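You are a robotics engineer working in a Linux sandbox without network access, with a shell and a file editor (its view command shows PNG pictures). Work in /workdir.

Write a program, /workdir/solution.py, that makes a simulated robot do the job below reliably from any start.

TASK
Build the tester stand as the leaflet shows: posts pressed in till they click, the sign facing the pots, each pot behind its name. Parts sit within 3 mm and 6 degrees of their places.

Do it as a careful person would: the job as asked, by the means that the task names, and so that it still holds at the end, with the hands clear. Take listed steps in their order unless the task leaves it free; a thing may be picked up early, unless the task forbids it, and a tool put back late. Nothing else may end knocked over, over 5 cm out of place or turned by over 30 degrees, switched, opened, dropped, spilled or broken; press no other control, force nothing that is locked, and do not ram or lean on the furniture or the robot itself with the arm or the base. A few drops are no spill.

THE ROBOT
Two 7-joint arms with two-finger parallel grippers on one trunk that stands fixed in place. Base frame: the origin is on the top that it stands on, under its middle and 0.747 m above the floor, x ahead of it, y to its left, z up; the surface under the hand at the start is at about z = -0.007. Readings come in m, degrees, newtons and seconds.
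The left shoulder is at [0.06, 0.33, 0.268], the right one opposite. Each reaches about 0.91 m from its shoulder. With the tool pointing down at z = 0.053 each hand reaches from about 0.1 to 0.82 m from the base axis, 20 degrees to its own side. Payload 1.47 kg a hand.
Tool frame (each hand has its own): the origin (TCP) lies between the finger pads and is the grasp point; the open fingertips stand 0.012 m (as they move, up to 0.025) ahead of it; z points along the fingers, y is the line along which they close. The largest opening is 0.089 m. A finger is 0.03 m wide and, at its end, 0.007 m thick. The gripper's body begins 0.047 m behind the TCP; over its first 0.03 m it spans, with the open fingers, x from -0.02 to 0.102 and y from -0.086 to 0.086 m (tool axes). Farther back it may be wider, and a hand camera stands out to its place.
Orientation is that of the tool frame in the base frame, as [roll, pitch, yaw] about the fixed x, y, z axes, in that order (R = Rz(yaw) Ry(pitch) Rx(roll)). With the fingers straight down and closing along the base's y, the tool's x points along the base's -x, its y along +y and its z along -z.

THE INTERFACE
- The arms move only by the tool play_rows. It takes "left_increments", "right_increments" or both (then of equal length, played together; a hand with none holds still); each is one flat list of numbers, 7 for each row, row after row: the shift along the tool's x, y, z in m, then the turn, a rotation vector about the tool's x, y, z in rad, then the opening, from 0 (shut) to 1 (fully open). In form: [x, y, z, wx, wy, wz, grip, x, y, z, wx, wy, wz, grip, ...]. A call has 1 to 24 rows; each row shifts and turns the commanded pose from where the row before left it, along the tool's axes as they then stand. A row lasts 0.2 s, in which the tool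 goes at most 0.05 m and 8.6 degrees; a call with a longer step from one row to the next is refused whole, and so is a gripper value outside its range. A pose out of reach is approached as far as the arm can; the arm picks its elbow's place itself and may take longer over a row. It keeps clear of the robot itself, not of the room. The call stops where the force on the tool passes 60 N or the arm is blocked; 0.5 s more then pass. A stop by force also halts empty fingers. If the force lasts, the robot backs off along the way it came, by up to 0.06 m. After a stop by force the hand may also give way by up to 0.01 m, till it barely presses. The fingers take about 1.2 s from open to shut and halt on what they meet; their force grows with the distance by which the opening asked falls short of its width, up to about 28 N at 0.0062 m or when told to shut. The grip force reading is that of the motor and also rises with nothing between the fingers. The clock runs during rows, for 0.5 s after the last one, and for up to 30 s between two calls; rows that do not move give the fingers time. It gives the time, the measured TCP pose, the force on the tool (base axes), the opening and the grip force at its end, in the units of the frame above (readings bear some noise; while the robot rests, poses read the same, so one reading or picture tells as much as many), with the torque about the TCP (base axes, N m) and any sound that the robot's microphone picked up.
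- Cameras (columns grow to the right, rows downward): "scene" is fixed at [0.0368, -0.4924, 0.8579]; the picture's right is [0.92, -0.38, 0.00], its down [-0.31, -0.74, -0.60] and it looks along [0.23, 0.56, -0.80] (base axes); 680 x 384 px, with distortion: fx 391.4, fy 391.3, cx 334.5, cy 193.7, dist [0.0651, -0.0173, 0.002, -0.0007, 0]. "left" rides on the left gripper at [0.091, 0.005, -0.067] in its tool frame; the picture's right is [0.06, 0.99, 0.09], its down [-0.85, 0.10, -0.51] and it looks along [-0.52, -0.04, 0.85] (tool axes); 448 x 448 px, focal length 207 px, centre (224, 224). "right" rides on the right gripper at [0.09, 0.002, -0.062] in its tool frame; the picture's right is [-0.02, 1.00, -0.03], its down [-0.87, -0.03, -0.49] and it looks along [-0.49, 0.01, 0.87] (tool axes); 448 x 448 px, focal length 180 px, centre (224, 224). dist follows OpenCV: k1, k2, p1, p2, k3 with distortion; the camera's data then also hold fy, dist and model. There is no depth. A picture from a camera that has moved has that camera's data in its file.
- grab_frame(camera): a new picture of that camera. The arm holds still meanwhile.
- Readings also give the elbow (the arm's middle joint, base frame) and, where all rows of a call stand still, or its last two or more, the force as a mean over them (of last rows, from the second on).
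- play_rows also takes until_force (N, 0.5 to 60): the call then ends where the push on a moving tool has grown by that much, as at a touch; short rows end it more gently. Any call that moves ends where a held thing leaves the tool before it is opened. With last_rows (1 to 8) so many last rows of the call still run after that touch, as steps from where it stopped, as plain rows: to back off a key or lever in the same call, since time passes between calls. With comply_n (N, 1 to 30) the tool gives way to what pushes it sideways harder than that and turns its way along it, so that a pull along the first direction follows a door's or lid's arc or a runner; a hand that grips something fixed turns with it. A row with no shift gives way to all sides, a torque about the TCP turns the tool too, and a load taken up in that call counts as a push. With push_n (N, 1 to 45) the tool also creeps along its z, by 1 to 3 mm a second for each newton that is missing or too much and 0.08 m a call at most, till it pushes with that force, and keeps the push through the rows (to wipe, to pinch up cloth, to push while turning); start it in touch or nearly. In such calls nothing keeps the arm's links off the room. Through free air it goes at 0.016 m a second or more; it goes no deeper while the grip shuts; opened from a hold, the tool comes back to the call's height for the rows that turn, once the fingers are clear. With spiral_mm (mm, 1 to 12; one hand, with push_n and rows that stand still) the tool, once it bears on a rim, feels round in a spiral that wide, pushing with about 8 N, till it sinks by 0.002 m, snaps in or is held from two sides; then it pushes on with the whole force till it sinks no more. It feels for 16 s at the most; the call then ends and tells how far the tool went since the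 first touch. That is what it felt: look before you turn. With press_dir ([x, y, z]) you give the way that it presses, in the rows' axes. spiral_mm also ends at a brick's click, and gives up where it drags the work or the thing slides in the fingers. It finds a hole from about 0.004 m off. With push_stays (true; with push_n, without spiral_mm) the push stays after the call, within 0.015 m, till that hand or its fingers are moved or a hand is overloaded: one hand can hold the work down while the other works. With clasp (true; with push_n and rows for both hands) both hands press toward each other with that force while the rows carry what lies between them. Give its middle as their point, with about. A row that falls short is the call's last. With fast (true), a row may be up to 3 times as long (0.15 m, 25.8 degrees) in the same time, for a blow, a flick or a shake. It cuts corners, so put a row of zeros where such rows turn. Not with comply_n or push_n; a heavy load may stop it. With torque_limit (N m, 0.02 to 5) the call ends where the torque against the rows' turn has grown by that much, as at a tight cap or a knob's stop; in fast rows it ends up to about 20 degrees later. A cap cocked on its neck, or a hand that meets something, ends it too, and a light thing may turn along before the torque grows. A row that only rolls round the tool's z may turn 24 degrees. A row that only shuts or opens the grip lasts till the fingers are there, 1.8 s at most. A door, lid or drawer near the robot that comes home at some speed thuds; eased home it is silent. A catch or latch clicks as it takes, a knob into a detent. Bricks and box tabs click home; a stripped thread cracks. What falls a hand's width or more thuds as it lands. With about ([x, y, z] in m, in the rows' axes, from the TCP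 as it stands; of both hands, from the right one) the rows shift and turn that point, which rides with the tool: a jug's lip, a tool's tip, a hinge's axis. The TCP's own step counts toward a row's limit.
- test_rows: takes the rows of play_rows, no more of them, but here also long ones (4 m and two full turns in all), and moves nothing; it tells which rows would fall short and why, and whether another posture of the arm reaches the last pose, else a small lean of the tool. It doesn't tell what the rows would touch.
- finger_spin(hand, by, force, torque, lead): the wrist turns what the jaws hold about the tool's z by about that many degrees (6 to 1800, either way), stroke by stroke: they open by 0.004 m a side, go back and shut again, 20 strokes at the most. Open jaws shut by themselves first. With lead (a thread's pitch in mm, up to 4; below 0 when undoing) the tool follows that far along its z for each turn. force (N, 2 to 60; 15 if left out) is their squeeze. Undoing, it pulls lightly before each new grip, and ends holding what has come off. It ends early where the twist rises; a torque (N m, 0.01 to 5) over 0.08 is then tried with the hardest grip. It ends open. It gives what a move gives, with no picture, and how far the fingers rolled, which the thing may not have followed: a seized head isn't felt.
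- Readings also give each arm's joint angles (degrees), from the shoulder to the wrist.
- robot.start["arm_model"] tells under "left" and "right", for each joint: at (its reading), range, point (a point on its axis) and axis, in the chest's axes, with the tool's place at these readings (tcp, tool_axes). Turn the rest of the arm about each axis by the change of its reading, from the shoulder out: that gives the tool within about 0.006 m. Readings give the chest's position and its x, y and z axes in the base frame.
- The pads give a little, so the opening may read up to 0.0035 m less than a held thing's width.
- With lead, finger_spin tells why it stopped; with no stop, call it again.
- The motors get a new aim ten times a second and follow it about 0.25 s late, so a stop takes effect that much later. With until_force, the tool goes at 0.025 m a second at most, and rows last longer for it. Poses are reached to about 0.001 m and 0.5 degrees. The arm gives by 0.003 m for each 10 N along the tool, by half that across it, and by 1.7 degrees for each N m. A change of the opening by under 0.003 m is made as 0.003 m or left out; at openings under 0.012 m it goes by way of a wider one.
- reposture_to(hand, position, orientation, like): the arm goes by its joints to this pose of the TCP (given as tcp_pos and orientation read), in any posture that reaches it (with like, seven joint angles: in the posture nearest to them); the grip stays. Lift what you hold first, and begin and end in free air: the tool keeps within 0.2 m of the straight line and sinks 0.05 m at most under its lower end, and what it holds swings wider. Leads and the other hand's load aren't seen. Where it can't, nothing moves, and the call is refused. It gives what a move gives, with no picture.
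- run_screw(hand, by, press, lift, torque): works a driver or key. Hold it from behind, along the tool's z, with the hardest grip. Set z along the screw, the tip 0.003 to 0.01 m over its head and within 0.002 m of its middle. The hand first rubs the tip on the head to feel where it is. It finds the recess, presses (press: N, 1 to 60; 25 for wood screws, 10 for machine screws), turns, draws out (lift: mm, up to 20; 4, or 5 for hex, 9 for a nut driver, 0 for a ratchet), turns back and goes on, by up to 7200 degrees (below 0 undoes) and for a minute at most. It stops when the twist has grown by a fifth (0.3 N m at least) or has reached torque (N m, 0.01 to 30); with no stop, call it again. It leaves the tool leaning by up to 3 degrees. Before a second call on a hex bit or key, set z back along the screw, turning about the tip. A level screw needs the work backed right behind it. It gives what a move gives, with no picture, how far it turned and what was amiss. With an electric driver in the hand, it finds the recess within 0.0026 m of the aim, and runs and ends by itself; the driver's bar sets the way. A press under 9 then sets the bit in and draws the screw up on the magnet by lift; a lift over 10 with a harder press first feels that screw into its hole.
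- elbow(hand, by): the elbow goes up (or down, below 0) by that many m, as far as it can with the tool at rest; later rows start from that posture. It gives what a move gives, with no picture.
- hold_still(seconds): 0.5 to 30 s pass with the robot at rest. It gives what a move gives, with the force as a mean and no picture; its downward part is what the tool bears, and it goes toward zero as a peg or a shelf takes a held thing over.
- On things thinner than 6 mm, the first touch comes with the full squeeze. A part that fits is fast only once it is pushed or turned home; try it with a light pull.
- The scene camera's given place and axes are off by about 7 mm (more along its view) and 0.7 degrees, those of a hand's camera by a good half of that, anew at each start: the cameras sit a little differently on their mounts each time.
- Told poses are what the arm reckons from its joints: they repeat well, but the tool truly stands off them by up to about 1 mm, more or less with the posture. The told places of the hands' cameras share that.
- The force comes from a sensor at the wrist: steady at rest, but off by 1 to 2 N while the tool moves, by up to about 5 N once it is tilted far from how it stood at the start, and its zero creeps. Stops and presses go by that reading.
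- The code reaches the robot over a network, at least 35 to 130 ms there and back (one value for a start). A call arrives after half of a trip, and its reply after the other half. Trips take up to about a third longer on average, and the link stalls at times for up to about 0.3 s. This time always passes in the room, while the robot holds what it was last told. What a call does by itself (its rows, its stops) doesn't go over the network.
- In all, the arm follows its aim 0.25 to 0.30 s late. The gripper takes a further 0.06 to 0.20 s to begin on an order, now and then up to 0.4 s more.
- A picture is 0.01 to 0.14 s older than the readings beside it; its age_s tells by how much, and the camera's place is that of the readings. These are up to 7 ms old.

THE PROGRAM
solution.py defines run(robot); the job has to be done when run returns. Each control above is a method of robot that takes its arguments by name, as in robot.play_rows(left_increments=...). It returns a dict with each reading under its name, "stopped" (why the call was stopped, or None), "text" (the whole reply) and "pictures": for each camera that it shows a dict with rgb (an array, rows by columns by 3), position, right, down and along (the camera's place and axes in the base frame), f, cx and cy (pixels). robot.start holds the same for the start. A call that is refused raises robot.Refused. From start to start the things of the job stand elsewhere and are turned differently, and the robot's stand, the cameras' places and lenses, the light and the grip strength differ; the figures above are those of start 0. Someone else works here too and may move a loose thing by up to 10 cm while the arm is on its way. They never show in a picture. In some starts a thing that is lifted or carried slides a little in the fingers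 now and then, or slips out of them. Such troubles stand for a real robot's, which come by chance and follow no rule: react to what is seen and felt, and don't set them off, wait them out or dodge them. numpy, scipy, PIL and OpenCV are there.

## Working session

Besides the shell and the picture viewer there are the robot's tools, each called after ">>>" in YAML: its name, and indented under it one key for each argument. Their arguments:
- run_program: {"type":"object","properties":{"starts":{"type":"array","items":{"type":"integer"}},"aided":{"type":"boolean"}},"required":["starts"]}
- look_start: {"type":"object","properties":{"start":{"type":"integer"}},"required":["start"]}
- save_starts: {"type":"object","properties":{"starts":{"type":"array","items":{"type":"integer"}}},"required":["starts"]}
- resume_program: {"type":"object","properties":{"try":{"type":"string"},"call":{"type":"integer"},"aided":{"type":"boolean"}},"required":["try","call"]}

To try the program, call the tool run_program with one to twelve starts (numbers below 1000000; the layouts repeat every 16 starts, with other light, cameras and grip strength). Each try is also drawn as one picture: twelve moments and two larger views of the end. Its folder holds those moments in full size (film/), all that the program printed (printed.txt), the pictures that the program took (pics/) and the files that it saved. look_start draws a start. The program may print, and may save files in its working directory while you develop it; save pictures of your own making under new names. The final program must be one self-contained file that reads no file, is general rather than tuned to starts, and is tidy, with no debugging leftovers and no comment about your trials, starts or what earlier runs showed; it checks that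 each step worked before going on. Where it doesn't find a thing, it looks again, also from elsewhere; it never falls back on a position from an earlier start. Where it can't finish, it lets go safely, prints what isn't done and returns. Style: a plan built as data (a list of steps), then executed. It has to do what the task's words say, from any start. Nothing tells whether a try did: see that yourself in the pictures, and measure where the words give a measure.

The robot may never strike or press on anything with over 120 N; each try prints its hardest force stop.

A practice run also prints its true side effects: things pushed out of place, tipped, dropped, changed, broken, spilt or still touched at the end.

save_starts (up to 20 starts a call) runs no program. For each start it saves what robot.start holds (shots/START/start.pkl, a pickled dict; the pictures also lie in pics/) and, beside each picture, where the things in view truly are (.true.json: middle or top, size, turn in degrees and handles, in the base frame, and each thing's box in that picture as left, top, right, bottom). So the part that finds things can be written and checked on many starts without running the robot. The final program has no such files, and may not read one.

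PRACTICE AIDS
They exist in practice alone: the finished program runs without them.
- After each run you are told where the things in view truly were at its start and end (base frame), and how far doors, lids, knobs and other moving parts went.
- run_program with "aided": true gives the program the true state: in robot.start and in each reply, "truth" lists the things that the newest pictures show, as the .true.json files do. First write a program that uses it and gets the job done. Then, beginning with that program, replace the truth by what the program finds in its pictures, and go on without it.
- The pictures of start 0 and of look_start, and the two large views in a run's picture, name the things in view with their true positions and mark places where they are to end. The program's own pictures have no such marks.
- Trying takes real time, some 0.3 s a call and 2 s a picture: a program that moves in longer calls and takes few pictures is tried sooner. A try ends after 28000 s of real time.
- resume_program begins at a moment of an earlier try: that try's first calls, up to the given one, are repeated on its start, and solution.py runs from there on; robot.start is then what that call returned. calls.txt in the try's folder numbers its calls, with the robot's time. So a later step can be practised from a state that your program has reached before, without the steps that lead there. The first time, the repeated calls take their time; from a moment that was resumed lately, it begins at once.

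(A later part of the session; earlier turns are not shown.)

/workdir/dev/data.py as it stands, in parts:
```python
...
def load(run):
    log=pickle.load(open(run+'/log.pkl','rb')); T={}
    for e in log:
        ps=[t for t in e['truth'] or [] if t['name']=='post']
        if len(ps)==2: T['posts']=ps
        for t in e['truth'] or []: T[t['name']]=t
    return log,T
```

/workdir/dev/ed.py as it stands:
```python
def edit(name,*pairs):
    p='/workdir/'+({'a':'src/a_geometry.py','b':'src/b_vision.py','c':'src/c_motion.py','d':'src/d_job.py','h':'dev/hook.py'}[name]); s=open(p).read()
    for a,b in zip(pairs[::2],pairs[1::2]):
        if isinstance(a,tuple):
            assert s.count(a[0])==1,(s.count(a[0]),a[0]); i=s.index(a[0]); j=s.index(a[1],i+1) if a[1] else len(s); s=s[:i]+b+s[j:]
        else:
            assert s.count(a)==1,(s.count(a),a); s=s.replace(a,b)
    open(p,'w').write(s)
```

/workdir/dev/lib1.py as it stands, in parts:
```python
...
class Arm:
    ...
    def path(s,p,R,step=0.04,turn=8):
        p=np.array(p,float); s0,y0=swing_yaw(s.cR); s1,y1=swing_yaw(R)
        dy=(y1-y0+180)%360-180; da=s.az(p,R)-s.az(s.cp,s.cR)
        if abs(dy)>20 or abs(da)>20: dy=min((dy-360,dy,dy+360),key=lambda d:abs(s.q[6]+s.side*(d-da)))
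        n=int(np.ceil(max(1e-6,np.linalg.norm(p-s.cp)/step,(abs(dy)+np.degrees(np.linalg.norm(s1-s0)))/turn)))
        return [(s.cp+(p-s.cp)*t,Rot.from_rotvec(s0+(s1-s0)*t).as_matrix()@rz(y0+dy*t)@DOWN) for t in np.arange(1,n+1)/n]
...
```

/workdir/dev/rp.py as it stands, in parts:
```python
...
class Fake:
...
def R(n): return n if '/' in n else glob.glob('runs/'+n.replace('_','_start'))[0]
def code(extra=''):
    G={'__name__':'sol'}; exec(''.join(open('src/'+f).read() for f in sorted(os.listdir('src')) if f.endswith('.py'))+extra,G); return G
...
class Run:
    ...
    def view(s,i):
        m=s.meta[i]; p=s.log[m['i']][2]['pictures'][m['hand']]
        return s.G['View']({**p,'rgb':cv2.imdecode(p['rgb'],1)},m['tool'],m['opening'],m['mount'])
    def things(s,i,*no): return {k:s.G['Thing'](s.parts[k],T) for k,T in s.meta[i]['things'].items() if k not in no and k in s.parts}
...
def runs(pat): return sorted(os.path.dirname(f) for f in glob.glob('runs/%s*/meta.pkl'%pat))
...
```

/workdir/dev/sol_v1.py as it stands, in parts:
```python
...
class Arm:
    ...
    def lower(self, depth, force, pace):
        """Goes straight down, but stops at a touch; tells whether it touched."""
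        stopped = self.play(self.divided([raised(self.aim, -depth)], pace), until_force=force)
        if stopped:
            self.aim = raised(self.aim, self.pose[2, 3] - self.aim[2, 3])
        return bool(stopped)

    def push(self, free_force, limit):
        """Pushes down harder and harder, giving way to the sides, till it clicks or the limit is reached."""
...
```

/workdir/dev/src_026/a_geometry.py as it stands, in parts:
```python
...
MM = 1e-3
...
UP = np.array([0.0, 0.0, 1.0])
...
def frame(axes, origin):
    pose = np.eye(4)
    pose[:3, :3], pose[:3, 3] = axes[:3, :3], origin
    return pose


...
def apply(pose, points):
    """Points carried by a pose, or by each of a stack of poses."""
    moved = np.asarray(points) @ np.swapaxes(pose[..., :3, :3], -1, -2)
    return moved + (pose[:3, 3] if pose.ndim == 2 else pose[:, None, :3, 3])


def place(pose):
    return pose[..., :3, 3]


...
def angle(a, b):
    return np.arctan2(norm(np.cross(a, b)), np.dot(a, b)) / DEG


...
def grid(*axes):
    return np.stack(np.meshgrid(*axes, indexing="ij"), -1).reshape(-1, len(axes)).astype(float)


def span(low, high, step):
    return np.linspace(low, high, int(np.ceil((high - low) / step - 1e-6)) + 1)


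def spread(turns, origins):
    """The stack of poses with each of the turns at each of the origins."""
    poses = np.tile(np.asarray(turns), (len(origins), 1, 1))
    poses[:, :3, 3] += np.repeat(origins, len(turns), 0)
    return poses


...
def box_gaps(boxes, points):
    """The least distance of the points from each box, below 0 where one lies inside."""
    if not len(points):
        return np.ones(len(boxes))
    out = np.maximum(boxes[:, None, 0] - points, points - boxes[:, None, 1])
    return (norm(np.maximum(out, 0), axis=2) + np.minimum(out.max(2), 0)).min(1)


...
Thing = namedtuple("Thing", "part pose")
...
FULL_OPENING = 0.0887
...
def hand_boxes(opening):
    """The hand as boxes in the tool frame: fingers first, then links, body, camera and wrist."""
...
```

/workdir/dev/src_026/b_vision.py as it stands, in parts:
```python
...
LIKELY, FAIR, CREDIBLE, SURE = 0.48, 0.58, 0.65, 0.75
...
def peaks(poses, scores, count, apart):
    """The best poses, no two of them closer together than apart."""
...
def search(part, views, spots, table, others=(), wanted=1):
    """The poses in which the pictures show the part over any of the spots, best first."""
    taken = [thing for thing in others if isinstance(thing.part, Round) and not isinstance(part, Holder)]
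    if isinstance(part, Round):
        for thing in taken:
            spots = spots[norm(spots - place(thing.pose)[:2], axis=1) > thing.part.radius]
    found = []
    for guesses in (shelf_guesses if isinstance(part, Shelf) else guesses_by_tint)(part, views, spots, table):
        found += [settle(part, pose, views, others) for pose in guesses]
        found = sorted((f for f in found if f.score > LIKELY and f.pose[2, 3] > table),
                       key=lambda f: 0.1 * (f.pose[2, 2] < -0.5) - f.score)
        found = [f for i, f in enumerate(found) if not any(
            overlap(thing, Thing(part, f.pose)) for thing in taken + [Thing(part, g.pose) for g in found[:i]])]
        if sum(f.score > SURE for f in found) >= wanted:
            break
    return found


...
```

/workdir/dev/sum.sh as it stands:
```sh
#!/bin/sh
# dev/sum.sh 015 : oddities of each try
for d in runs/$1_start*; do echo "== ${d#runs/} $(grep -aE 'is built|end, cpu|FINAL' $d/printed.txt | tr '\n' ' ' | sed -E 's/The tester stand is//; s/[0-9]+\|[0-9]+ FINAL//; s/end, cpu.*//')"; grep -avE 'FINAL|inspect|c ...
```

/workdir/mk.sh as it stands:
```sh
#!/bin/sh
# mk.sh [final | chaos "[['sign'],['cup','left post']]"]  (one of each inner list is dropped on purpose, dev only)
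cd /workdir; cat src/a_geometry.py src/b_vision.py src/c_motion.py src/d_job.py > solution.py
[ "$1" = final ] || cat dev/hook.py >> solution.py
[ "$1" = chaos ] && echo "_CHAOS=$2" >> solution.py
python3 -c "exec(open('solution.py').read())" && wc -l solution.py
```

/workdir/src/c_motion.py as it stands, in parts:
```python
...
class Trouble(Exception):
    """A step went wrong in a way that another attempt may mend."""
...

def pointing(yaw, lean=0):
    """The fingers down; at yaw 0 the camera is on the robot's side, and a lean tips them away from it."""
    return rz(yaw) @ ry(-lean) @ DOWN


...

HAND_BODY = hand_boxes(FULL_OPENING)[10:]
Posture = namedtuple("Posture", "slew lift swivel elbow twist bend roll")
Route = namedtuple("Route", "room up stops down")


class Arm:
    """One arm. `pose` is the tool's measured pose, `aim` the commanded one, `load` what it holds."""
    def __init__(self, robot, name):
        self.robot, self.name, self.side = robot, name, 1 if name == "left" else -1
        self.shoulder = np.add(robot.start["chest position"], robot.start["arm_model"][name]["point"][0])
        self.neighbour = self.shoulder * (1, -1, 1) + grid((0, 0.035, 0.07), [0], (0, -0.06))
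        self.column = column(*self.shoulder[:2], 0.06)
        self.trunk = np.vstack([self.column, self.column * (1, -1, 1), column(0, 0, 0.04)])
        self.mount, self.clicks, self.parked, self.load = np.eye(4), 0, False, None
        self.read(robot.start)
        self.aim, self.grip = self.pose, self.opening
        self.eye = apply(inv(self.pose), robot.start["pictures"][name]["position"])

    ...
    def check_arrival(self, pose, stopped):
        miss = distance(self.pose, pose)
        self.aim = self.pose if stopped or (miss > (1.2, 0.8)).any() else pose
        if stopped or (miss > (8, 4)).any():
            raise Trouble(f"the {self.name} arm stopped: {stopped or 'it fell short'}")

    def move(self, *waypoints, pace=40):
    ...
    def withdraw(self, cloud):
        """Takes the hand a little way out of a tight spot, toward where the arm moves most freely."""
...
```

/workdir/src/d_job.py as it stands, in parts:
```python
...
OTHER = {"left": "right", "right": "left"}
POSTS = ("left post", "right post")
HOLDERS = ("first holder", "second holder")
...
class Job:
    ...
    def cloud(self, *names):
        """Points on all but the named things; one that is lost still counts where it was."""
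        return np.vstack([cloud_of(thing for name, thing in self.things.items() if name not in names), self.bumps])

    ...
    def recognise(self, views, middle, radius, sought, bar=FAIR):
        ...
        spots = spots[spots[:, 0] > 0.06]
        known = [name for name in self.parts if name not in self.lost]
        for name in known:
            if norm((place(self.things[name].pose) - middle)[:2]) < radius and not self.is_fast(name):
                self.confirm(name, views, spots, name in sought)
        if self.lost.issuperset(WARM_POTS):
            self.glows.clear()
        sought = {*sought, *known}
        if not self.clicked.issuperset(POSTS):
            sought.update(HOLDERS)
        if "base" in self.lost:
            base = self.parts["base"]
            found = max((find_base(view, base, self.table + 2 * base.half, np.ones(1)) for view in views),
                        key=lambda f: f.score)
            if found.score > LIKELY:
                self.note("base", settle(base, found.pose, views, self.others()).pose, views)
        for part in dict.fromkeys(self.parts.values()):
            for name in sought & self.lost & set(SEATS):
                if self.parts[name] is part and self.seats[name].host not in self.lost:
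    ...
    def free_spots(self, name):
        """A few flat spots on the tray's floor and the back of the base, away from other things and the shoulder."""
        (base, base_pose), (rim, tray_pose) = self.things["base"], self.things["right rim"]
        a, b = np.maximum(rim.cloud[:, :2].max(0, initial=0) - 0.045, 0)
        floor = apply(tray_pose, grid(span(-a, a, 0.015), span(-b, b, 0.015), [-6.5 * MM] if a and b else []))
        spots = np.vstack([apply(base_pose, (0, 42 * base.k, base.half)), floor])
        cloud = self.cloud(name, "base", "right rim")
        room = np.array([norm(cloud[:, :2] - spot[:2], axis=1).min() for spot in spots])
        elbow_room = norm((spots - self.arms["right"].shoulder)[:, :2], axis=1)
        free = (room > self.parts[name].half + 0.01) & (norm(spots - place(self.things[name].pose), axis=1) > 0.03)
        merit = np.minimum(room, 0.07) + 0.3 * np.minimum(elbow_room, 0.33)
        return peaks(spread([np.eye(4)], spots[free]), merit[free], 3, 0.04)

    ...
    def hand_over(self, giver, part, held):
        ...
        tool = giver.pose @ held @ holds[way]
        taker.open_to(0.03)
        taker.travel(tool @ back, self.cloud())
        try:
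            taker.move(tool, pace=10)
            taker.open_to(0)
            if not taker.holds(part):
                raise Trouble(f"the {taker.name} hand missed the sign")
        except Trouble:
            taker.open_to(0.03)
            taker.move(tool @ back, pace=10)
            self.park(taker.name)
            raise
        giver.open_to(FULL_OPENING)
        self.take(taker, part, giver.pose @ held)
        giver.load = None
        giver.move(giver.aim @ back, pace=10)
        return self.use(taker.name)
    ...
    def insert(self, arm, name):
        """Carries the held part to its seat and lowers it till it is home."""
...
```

```bash
cd /workdir && cat > dev/s2.sh <<'E'
#!/bin/sh
dev/sum.sh $1 ${2:-40} | grep -avE '^ +(File|raise|step\.|~|\^|self\.|arm|r=old|line |in )|^Traceback|Trouble:|heard thud|ERR .* mytilt'
E
chmod +x dev/s2.sh; dev/s2.sh 027
```

```text
== 027_start100  built.  worst 1.1 [] 2 594|859 
358|495 CHAOS drop lemongrass pot [192.6 180.6 123.9] yaw 20 tilt 16
the lemongrass pot slipped out; looking again
430|598 CHAOS drop turmeric pot [169.0 39.4 87.8] yaw -43 tilt 6
the turmeric pot slipped out; looking again
455|648  choose right [110.0 44.2 28.7] yaw 180 tilt 9 cost 0.5 open 62 STOPOVER [237.6 -60.0 19.4] yaw 0.0 tilt 90.0
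the vanilla pot seems to have moved; looking again
542|791   LOST vanilla pot v134
== 027_start102  worst 356.8 ['cup [225.3 35.3 -35.7] yaw -89.0 tilt 90', 'lemongrass pot [288.3 17.8 -0.9] yaw -157.0 tilt 0', 'turmeric pot [335.2 122.3 -0.9] yaw -73.0 tilt 0', 'vanilla pot [208.0 29.6 -0.9] yaw -23.0 tilt 0'] 2 625|1071 
307|424 CHAOS drop cup [275.4 -105.0 153.1] yaw 138 tilt 12
the cup slipped out; looking again
328|460  choose right [286.7 -91.9 26.6] yaw -150 tilt 43 cost 6.6 open 46 STOPOVER [317.5 -217.1 18.2] yaw 0.0 tilt 90.0
357|509  choose right [311.3 -211.0 48.6] yaw -0 tilt 10 cost 0.9 open 52 STOPOVER [317.5 -217.1 18.2] yaw 0.0 tilt 90.0
382|558  choose right [312.0 -214.1 47.7] yaw -0 tilt 10 cost 0.9 open 52 STOPOVER [317.5 -217.1 18.2] yaw 0.0 tilt 90.0
407|610  choose right [311.8 -213.7 47.8] yaw 0 tilt 10 cost 0.9 open 52 STOPOVER [317.5 -217.1 18.2] yaw 0.0 tilt 90.0
432|663  choose right [311.6 -215.0 48.5] yaw 0 tilt 10 cost 0.9 open 52 STOPOVER [317.5 -217.1 18.2] yaw 0.0 tilt 90.0
Broke off: the cup is not in its place.
471|740  choose right [311.6 -214.8 48.6] yaw -0 tilt 10 cost 0.9 open 52 STOPOVER [317.5 -217.1 18.2] yaw 0.0 tilt 90.0
496|793  choose right [312.0 -214.4 47.9] yaw 1 tilt 10 cost 0.9 open 52 STOPOVER [317.5 -217.1 18.2] yaw 0.0 tilt 90.0
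521|845  choose right [311.9 -214.4 47.9] yaw -1 tilt 10 cost 0.9 open 52 STOPOVER [317.5 -217.1 18.2] yaw 0.0 tilt 90.0
546|897  choose right [311.7 -215.0 47.9] yaw 0 tilt 10 cost 0.9 open 52 STOPOVER [317.5 -217.1 18.2] yaw 0.0 tilt 90.0
571|950  choose right [311.7 -214.5 47.9] yaw -1 tilt 10 cost 0.9 open 52 STOPOVER [317.5 -217.1 18.2] yaw 0.0 tilt 90.0
596|1002  choose right [311.6 -213.6 47.9] yaw -0 tilt 10 cost 0.9 open 52 STOPOVER [317.5 -217.1 18.2] yaw 0.0 tilt 90.0
Broke off: the cup is not in its place.
== 027_start103  built.  worst 1.4 [] 2 552|778 
73|92 survey right missing ['right post']
308|423 CHAOS drop cup [315.3 -30.6 163.9] yaw -133 tilt 4
the cup slipped out; looking again
435|618 CHAOS drop turmeric pot [229.6 -133.6 112.2] yaw -105 tilt 3
the turmeric pot slipped out; looking again
== 027_start104  built.  worst 1.3 [] 2 682|1066 
346|507 CHAOS drop cup [277.9 -44.0 171.8] yaw -65 tilt 7
the cup slipped out; looking again
366|543  choose right [290.5 -161.1 41.4] yaw -53 tilt 27 cost 4.8 open 45 STOPOVER [283.8 -107.1 25.2] yaw 0.0 tilt 0.0
398|604   LOST cup v89
the lemongrass pot slipped out; looking again
495|749  choose right [252.9 176.1 47.5] yaw -10 tilt 20 cost 0.8 open 59 STOPOVER [283.8 -107.1 24.7] yaw 0.0 tilt 90.0
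495|749 REFUSED reposture_to 
509|797   WITHDREW right [251.6 136.0 162.5] yaw -9 tilt 20
566|886 CHAOS drop turmeric pot [192.3 11.0 92.2] yaw -50 tilt 4
the turmeric pot slipped out; looking again
== 027_start106  built.  worst 2.2 [] 2 718|1038 
130|174  choose right [378.7 -11.3 29.5] yaw 11 tilt 0 cost 1.6 open 39 STOPOVER [277.1 201.3 20.1] yaw 0.0 tilt 90.0
160|243 REFUSED reposture_to 
the right arm stopped: it fell short; looking again
182|284 REFUSED reposture_to 
183|285 REFUSED reposture_to 
411|596 CHAOS drop lemongrass pot [265.9 206.3 232.2] yaw 75 tilt 24
the lemongrass pot slipped out; looking again
468|679   WITHDREW left [146.0 93.8 186.5] yaw 130 tilt 24
the lemongrass pot slipped out; looking again
the turmeric pot seems to have moved; looking again
579|845   LOST turmeric pot v126
602|873 REFUSED reposture_to 
603|876 REFUSED reposture_to 
the left arm stopped: it fell short
604|877 REFUSED reposture_to 
646|934 CHAOS drop vanilla pot [185.3 31.2 88.1] yaw -50 tilt 3
the vanilla pot slipped out; looking again
== 027_start108  built.  worst 1.6 [] 2 721|1049 
71|88 survey right missing ['right post']
the lemongrass pot seems to have moved; looking again
334|455   LOST lemongrass pot v84
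352|482 CHAOS drop lemongrass pot [202.1 -102.8 122.3] yaw -140 tilt 6
the lemongrass pot slipped out; looking again
469|662 REFUSED reposture_to 
the right arm stopped: it fell short; looking from there
520|737  choose right [171.2 -29.0 27.0] yaw -18 tilt 10 cost 0.9 open 56 STOPOVER [269.4 -198.3 16.2] yaw 0.0 tilt 90.0
605|878 CHAOS drop turmeric pot [262.8 -200.9 111.2] yaw -120 tilt 6
the turmeric pot slipped out; looking again
== 027_start109  built.  worst 1.3 [] 2 598|846 
347|479 CHAOS drop lemongrass pot [188.1 -126.8 137.3] yaw -121 tilt 1
the lemongrass pot slipped out; looking again
407|563   LOST vanilla pot v102
421|585 CHAOS drop turmeric pot [219.1 -7.5 137.3] yaw -17 tilt 16
the turmeric pot slipped out; looking again
441|617  choose right [234.4 -8.2 47.1] yaw 174 tilt 29 cost 2.8 open 57 STOPOVER [233.4 -219.2 19.3] yaw 0.0 tilt 90.0
== 027_start111  built.  worst 1.4 [] 2 632|930 
200|268   WITHDREW left [244.0 218.7 178.8] yaw 92 tilt 16
the shelf slipped out; looking again
350|474 CHAOS drop cup [273.1 -125.0 169.7] yaw 102 tilt 16
the cup slipped out; looking again
370|507  choose right [175.0 -37.6 46.3] yaw -2 tilt 13 cost 0.6 open 57 STOPOVER [341.2 -284.5 17.0] yaw 0.0 tilt 90.0
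the cup slipped out
401|573  choose right [191.6 -57.1 46.6] yaw 131 tilt 72 cost 7.4 open 57 STOPOVER [341.2 -284.5 17.0] yaw 0.0 tilt 90.0
435|644   LOST cup v110
435|644  choose right [334.5 -265.0 39.8] yaw -173 tilt 0 cost 0.5 open 57 STOPOVER [341.2 -284.5 17.0] yaw 0.0 tilt 90.0
460|697   LOST cup v116
556|827 CHAOS drop turmeric pot [212.4 -35.3 70.0] yaw -18 tilt 16
dropped; looking again
```

```bash
cd /workdir && export OPENBLAS_NUM_THREADS=1; grep -aE '^(1[2-9][0-9]|5[89][0-9]|60[0-9])\|' runs/027_start106/printed.txt | grep -av lower | cut -c1-210; python3 - <<'E' | cut -c1-170
import sys; sys.path.insert(0,'dev')
from rp import *
G=code()
for d in runs('027'):
    M=pickle.load(open(d+'/meta.pkl','rb')); print(d[-3:],[[int(v*1e3) for v in T[:3,3]] for k,T in M[-1]['things'].items() if 'holder' in k],end='; ')
    if d[-1] in '49': print()
print()
def c(run,a,b):
    st,log=pickle.load(open(R(run)+'/log.pkl','rb')); n=0
    for k,kw,rep in log:
        n+=not isinstance(rep,str)
        if a<=n<=b:
            if isinstance(rep,str): print('  REF',np.array(kw['position'])*1e3,np.round(kw['like']).astype(int)); continue
            h=kw.get('hand') or kw.get('camera') or [x for x in kw if 'incr' in x][0].split('_')[0]
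            if h+'_tcp_pos' in rep: print(n,k[:4],h[0],np.array(rep[h+'_tcp_pos'])*1e3,np.round(rep[h+'_joint angles']).astype(int),[l[-80:] for l in rep['text'].split('\n') if 'reach' in l])
c('027_106',158,161); print(); c('027_106',181,185); print(); c('027_106',601,606); print(); c('027_104',494,497);c('027_104',505,509)
E
```

```text
122|163 inspect left post v31 OFF [-0.3 0.6 0.7] yaw 70.1 tilt 0.0 q0.93 ERR [0.6 0.1 0.1] tyaw -42.0 ttilt 0
130|174 inspect right post v34 [350.2 -16.7 8.8] yaw 10.7 tilt 90.0 q0.70 ERR [1.2 0.3 0.8] tyaw 101.0 ttilt 90
130|174  choose right [378.7 -11.3 29.5] yaw 11 tilt 0 cost 1.6 open 39 STOPOVER [277.1 201.3 20.1] yaw 0.0 tilt 90.0
140|196  picked v37 open 23.2/23.3
159|226 inspect right post v40 [278.3 205.1 21.6] yaw 0.0 tilt 90.0 q0.79 ERR [0.3 0.1 0.6] tyaw 90.0 ttilt 90
159|226  choose right [257.8 205.1 39.4] yaw 0 tilt 25 cost 1.8 open 39 
160|243 REFUSED reposture_to it found no way there; nothing moved
168|253 inspect right post v43 [278.9 204.9 21.6] yaw -0.1 tilt 90.0 q0.80 ERR [0.9 -0.1 0.6] tyaw 90.0 ttilt 90
168|253  choose right [250.8 204.9 37.7] yaw 180 tilt 55 cost 5.0 open 39 
181|281  picked v46 open 22.8/23.3
182|284 REFUSED reposture_to it found no way there; nothing moved
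183|285 REFUSED reposture_to it found no way there; nothing moved
190|292   host True [0.8 -0.6 0.0]
585|853 inspect turmeric pot v129 [311.2 -126.9 17.3] yaw -0.0 tilt 0.0 q0.88 ERR [1.2 0.1 0.3] tyaw -59.0 ttilt 0
585|853  choose right [312.1 -126.1 41.3] yaw -137 tilt 8 cost 0.2 open 62 
594|864  picked v132 open 45.6/45.7
602|873 REFUSED reposture_to it found no way there; nothing moved
603|876 REFUSED reposture_to it found no way there; nothing moved
604|877 REFUSED reposture_to it found no way there; nothing moved
606|880   hold v134+0 [205.7 191.7 69.5] yaw 5 tilt 8 slid [-0.0 0.7 3.3] 2.2 ERR [0.6 -0.1 0.8] tyaw 85.0 ttilt 1 mytilt 2.2
100 [[327, -134, 3], [330, -64, 3]]; 102 [[327, -156, 4], [327, -156, 4]]; 103 [[353, -184, 4], [358, -122, 5]]; 104 [[346, -172, 10], [350, -107, 9]]; 
106 [[340, 10, 4], [340, 9, 3]]; 108 [[357, -202, 1], [350, -262, 1]]; 109 [[324, -224, 5], [317, -286, 5]]; 
111 [[342, -229, 2], [341, -229, 2]]; 
158 repo r [272.8 202.9 143.1] [ 66  24   3  99  -2  57 -98] []
160 repo r [268.8 200.7 121.9] [ 72  23   0 106 -16  48 -91] []
  REF [264.8 198.1  99.4] [ 76  24   0 110 -35  45 -79]
161 play r [266.6 199.5 109.1] [ 76  24  -2 109 -25  45 -86] ['ow 3 (row 3: the arm would meet the other arm; short by 0.004 m and 3.0 degrees)']

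182 play r [251.1 186.9 118.4] [ 88  26   0 112 -66  63 132] []
  REF [266.4 163.6 118. ] [ 79  24   0 108 -39  60  81]
183 play r [260.1 172.6 118.4] [ 79  24   4 110 -51  60 101] ['ow 6 (row 6: the arm would meet the other arm; short by 0.004 m and 5.0 degrees)']
  REF [276.8 147.5 117.1] [ 77  25   0 105 -34  65  56]
184 play r [260.1 172.2 118.9] [ 79  23   4 111 -51  60 101] ['ow 1 (row 1: the arm would meet the other arm; short by 0.003 m and 4.0 degrees)']
185 repo r [274.3 152.9 117.2] [ 73  24   1 106 -25  61  65] []

  REF [120.  603.9 227.8] [-79 -32   0 145   1  74 -57]
603 play l [119.9 603.7 228.1] [-64 -33 -13 145  -5  74 -50] []
  REF [194.3 529.1 217.5] [-62 -36   0 149   7  79 -19]
604 play l [141.5 582.3 225.4] [-63 -34  -9 146  -2  76 -41] ['ow 2 (row 2: the arm would meet the other arm; short by 0.022 m and 5.0 degrees)']
  REF [100.8 641.2 231.7] [-83 -27   0 141   1  70 -69]
605 play l [100.2 640.9 231.2] [-62 -29 -18 141  -8  71 -60] []
606 repo l [ 60.2 701.  238.3] [-90 -19   0 135   0  65 -90] []

494 play r [248.5 171.7 151.3] [ 67  17   3 108  -1  55 -99] []
  REF [252.9 176.1 108.7] [ 76  21   0 112 -27  49 -77]
496 play r [252.5 176.4 110.7] [ 77  21  -2 112 -25  48 -78] []
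497 play r [252.5 176.4 110.8] [ 77  21  -2 112 -25  48 -78] []
505 play r [252.5 176.7  46.9] [ 77  28  -2 113 -29  41 -73] []
507 play r [252.  175.4 133.3] [120  26 -48 112  -1  47 -95] []
509 play r [251.6 136.  162.5] [126  15 -54 120 -10  49 -91] []
```

```bash
cd /workdir && export OPENBLAS_NUM_THREADS=1 && cat > dev/y3.py <<'E'
import sys,time; sys.path.insert(0,'dev')
from rp import *
G=code(); globals().update({k:v for k,v in G.items() if k not in('run','__name__')})
if not os.path.exists('dev/meet.pkl'):
    D=[]
    for d in runs('02')+runs('019'):
        st,log=pickle.load(open(d+'/log.pkl','rb')); last=st
        for k,kw,rep in log:
            if k not in('play_rows','reposture_to'): continue
            h=kw.get('hand') or [x for x in kw if 'incr' in x][0].split('_')[0]; o=OTHER[h]
            if not isinstance(rep,str): last=rep
            if abs(last[o+'_joint angles'][0]+90)>3: continue
            if isinstance(rep,str): p,e,kind=kw['position'],kw['orientation'],'ref'
            else: p,e,kind=rep[h+'_tcp_pos'],rep[h+'_orientation'],'meet' if 'meet the other' in rep['text'] else 'ok' if k=='reposture_to' else 'row'
            D.append((d[5:],h,kind,frame(Rotation.from_euler('xyz',e,degrees=True).as_matrix(),p)))
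    pickle.dump(D,open('dev/meet.pkl','wb'))
D=pickle.load(open('dev/meet.pkl','rb'))
f=Fake('runs/027_start106'); A={h:Arm(f,h) for h in('left','right')}
def dist(a,T,pts):
    return box_gaps(HAND_BODY,apply(inv(T),pts)).min()*1e3
rows=[]
for d,h,kind,T in D:
    a=A[h]; S=a.shoulder*(1,-1,1)
    if norm((place(T)-S)[:2])>.36: continue
    up=lambda x:S+np.array([(x,.17*z*a.side,z) for z in (.05,.1,.15,.2)])
    rows.append((kind,d,h[0],np.round(place(T)*1e3).astype(int).tolist(),round(angle(T[:3,2],-UP)),[round(dist(a,T,p)) for p in (a.neighbour[:6],up(0),up(.035),up(.07))]))
for r in rows:
    if r[0] in('meet','ref'): print(*r)
for k in (1,3):
  for kind in ('ok','row'):
    print(kind,k,[r[-1] for r in sorted([r for r in rows if r[0]==kind],key=lambda r:r[-1][k])[:40:4]])
E
python3 dev/y3.py
```

```text
meet 020_start52 r [216, 199, 231] 16 [66, 94, 74, 58]
meet 020_start52 r [216, 199, 231] 16 [66, 94, 74, 58]
meet 020_start52 r [216, 199, 231] 16 [66, 94, 75, 58]
meet 020_start52 r [215, 198, 231] 16 [66, 93, 74, 58]
meet 020_start52 r [216, 198, 231] 16 [66, 94, 75, 58]
meet 020_start66 r [217, 223, 79] 16 [58, 100, 84, 69]
meet 020_start68 r [211, 221, 64] 16 [66, 92, 78, 65]
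meet 021_start52 r [213, 212, 85] 16 [60, 97, 85, 73]
meet 021_start68 r [212, 212, 84] 16 [60, 96, 83, 71]
ref 021_start74 r [270, 169, 113] 33 [76, 72, 53, 33]
meet 021_start74 r [268, 176, 112] 41 [77, 68, 52, 53]
meet 021_start74 r [268, 176, 112] 41 [78, 68, 52, 53]
ref 021_start74 r [206, 207, 183] 0 [76, 105, 81, 49]
meet 022_start84 r [213, 211, 86] 16 [60, 98, 86, 74]
ref 022_start90 r [257, 225, 187] 0 [81, 134, 105, 80]
ref 026_start100 r [354, 313, 193] 0 [123, 192, 159, 126]
ref 026_start100 r [374, 304, 193] 0 [164, 233, 198, 163]
ref 026_start100 r [354, 313, 193] 0 [123, 192, 159, 126]
ref 026_start100 r [374, 304, 193] 0 [164, 233, 198, 163]
ref 026_start101 r [375, 313, 198] 0 [164, 233, 198, 163]
ref 026_start106 r [266, 163, 122] 33 [85, 73, 54, 37]
meet 026_start106 r [260, 171, 123] 40 [85, 66, 52, 57]
ref 026_start106 r [274, 152, 120] 22 [110, 99, 82, 66]
meet 026_start106 r [260, 170, 123] 40 [85, 66, 52, 57]
ref 026_start108 l [250, -90, 161] 42 [112, 80, 82, 87]
meet 026_start108 l [257, -154, 161] 22 [90, 79, 51, 39]
ref 026_start108 l [249, -93, 163] 36 [99, 69, 49, 50]
meet 026_start108 l [254, -129, 164] 25 [101, 94, 63, 37]
ref 027_start104 r [253, 176, 109] 20 [88, 85, 67, 65]
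ref 027_start106 r [265, 198, 99] 25 [82, 79, 70, 66]
meet 027_start106 r [267, 200, 109] 19 [84, 90, 69, 61]
ref 027_start106 r [266, 164, 118] 34 [82, 72, 53, 35]
meet 027_start106 r [260, 173, 118] 41 [80, 65, 50, 56]
ref 027_start106 r [277, 147, 117] 32 [76, 84, 60, 37]
meet 027_start106 r [260, 172, 119] 41 [82, 65, 51, 58]
ref 027_start108 r [372, 310, 196] 0 [161, 230, 195, 160]
ref 019_start42 r [279, 166, 101] 34 [77, 78, 63, 45]
meet 019_start42 r [280, 169, 102] 39 [80, 76, 64, 54]
ref 019_start42 r [207, 208, 187] 0 [76, 103, 81, 50]
meet 019_start50 r [218, 223, 80] 16 [57, 101, 85, 69]
meet 019_start52 r [214, 210, 91] 16 [60, 99, 87, 76]
meet 019_start52 r [213, 210, 120] 16 [54, 94, 80, 67]
ref 019_start52 r [365, 311, 196] 0 [154, 223, 188, 153]
ok 1 [[76, 65, 60, 67], [78, 75, 82, 92], [75, 78, 91, 104], [130, 82, 80, 90], [81, 86, 73, 59], [75, 89, 80, 49], [101, 94, 82, 84], [75, 96, 74, 64], [77, 96, 77, 70], [75, 97, 84, 53]]
row 1 [[70, 69, 77, 90], [73, 70, 76, 86], [75, 73, 82, 94], [75, 76, 83, 95], [75, 78, 68, 48], [78, 81, 71, 51], [93, 84, 61, 52], [83, 86, 75, 56], [81, 87, 74, 59], [80, 87, 78, 54]]
ok 3 [[87, 88, 57, 35], [83, 106, 75, 51], [75, 97, 84, 53], [84, 91, 80, 57], [85, 97, 88, 59], [84, 107, 90, 61], [86, 129, 95, 63], [78, 133, 98, 63], [107, 97, 79, 63], [97, 95, 74, 64]]
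row 3 [[103, 93, 61, 33], [75, 78, 68, 48], [76, 82, 73, 49], [77, 105, 82, 51], [75, 97, 83, 52], [76, 101, 82, 53], [76, 100, 83, 54], [83, 86, 75, 56], [81, 85, 73, 57], [66, 93, 74, 58]]
```

```bash
cd /workdir && export OPENBLAS_NUM_THREADS=1 && python3 - <<'E'
import sys; sys.path.insert(0,'dev')
from ed import edit
edit('c',
'''def pointing(yaw''','''class FellShort(Trouble):
    """The arm didn't get to a pose, though nothing stopped it."""


def pointing(yaw''',
'''        if stopped or (miss > (8, 4)).any():
            raise Trouble(f"the {self.name} arm stopped: {stopped or 'it fell short'}")
''','''        if stopped:
            raise Trouble(f"the {self.name} arm stopped: {stopped}")
        if (miss > (8, 4)).any():
            raise FellShort(f"the {self.name} arm fell short")
''',
'''            except Trouble:
                self.withdraw(cloud)''','''            except FellShort:
                self.withdraw(cloud)''',
'''        self.neighbour = self.shoulder * (1, -1, 1) + grid((0, 0.035, 0.07), [0], (0, -0.06))
''','''        self.neighbour = self.shoulder * (1, -1, 1) + PARKED_ARM * (1, self.side, 1)
''',
'''HAND_BODY = hand_boxes(FULL_OPENING)[10:]
''','''HAND_BODY = hand_boxes(FULL_OPENING)[10:]
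# Points in a parked arm's shoulder housing and upper arm: ahead of, inward of and above the shoulder.
PARKED_ARM = np.vstack([grid((0, 0.035, 0.07), [0], (0, -0.06)), (0.035, 0.01, 0.06), (0.035, 0.02, 0.12)])
''')
edit('b',
'''    taken = [thing for thing in others if isinstance(thing.part, Round) and not isinstance(part, Holder)]
''','''    taken = [thing for thing in others if isinstance(thing.part, Holder if isinstance(part, Holder) else Round)]
''')
edit('d',
('        """A few flat spots on the tray','        return peaks(spread([np.eye(4)], spots[free])'),
'''        """A few flat spots on the back of the base and on the tray, away from other things and the shoulders."""
        (base, base_pose), (rim, tray_pose) = self.things["base"], self.things["right rim"]
        a, b = np.maximum(rim.cloud[:, :2].max(0, initial=0) - 0.045, 0)
        floor = apply(tray_pose, grid(span(-a, a, 0.015), span(-b, b, 0.015), [-6.5 * MM] if a and b else []))
        spots = np.vstack([apply(base_pose, grid((-55, 0, 55), [42], [9]) * base.k), floor])

        def apart(points):
            return np.array([norm(np.subtract(points, spot)[:, :2], axis=1).min() for spot in spots])

        room = apart(self.cloud(name, "base", "right rim"))
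        free = (room > self.parts[name].half + 0.01) & (apart([place(self.things[name].pose)]) > 0.03)
        merit = np.minimum(room, 0.07) + 0.3 * np.minimum(apart([arm.shoulder for arm in self.arms.values()]), 0.33)
''',
'''        if not self.clicked.issuperset(POSTS):
            sought.update(HOLDERS)
''','''        if "right rim" not in self.things or norm(place(self.things["right rim"].pose) - middle) < 0.15:
            sought.update(HOLDERS)
''')
E
cat > dev/y4.py <<'E'
import sys,time; sys.path.insert(0,'dev')
from rp import *
G=code(); globals().update({k:v for k,v in G.items() if k not in('run','__name__')})
for d in runs('027')+runs('021')[:8]:
    r=Run(G,d); M=r.meta; out=[]
    idx=[18]+[i-5 for i,m in enumerate(M) if m['load'] is not None and M[i-1]['load'] is None and M[i-1]['hand']==m['hand']=='right'][:4]
    H={}
    for i in idx:
        i=17 if i==18 else i
        vs=[r.view(k) for k in range(i,i+3)]; th=r.things(i+3,*HOLDERS); mid=place(th[M[i+3]['name']].pose) if i>18 else place(th['base'].pose)+(.03,-.28,0); rad=.14 if i>18 else .2
        miss=[h for h in HOLDERS if h not in H]
        if not miss: break
        t=time.time(); F=search(r.parts[HOLDERS[0]],vs,mid[:2]+grid(*[span(-rad,rad,3e-3)]*2),r.table,[*th.values(),*H.values()],len(miss))[:len(miss)]
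        out.append([(np.round(place(f.pose)*1e3).astype(int).tolist(),round(f.score,2)) for f in F])
        for n,f in zip(miss,F):
            if f.score>CREDIBLE: H[n]=Thing(r.parts[n],f.pose)
    print(d[5:],*out,'%.0fs'%(time.time()-t),flush=True)
E
timeout 550 python3 dev/y4.py
```

```text
027_start100 [([331, -64, 4], 0.75), ([328, -134, 4], 0.66)] 1s
027_start102 [([328, -156, 4], 0.71), ([327, -214, 3], 0.53)] [] [([327, -217, 4], 0.59)] [([327, -218, 4], 0.94)] 1s
027_start103 [([353, -185, 5], 0.9), ([358, -122, 5], 0.9)] 2s
027_start104 [] [([349, -105, 4], 0.67)] [([346, -171, 4], 0.64)] [([347, -172, 10], 0.89)] 1s
027_start106 [([340, 10, 5], 0.94), ([353, -57, 4], 0.76)] 1s
027_start108 [([350, -262, 2], 0.94), ([358, -202, 2], 0.89)] 1s
027_start109 [([318, -288, -2], 0.66), ([324, -225, 6], 0.56)] [([324, -225, 5], 0.59)] [([324, -225, 6], 0.67)] 1s
027_start111 [([342, -229, 2], 0.59), ([349, -296, -5], 0.54)] [([342, -229, 3], 0.69), ([347, -298, 3], 0.67)] 1s
021_start52 [([330, -66, 3], 0.77), ([327, -136, 3], 0.75)] 1s
021_start68 [([330, -67, 3], 0.78), ([326, -136, 4], 0.72)] 1s
021_start71 [([354, -184, 5], 0.92), ([359, -122, 5], 0.89)] 1s
021_start72 [([351, -107, 8], 0.7), ([347, -173, 9], 0.56)] [([344, -171, 0], 0.59)] [([347, -173, 8], 0.73)] 1s
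021_start73 [([363, -110, 5], 0.89), ([363, -174, 6], 0.76)] 1s
021_start74 [([340, 9, 4], 0.93), ([352, -58, 4], 0.75)] 1s
021_start75 [([319, -295, 11], 0.72), ([157, -123, 8], 0.61)] [([316, -229, 12], 0.56)] [([316, -230, 12], 0.95)] 1s
021_start76 [([351, -262, 3], 0.94), ([359, -203, 3], 0.93)] 1s
```

```bash
cd /workdir && export OPENBLAS_NUM_THREADS=1; ./mk.sh chaos "[['cup','lemongrass pot'],['turmeric pot','vanilla pot','left post','right post']]"; awk 'length>120' src/*.py
```

```text
2096 solution.py
```

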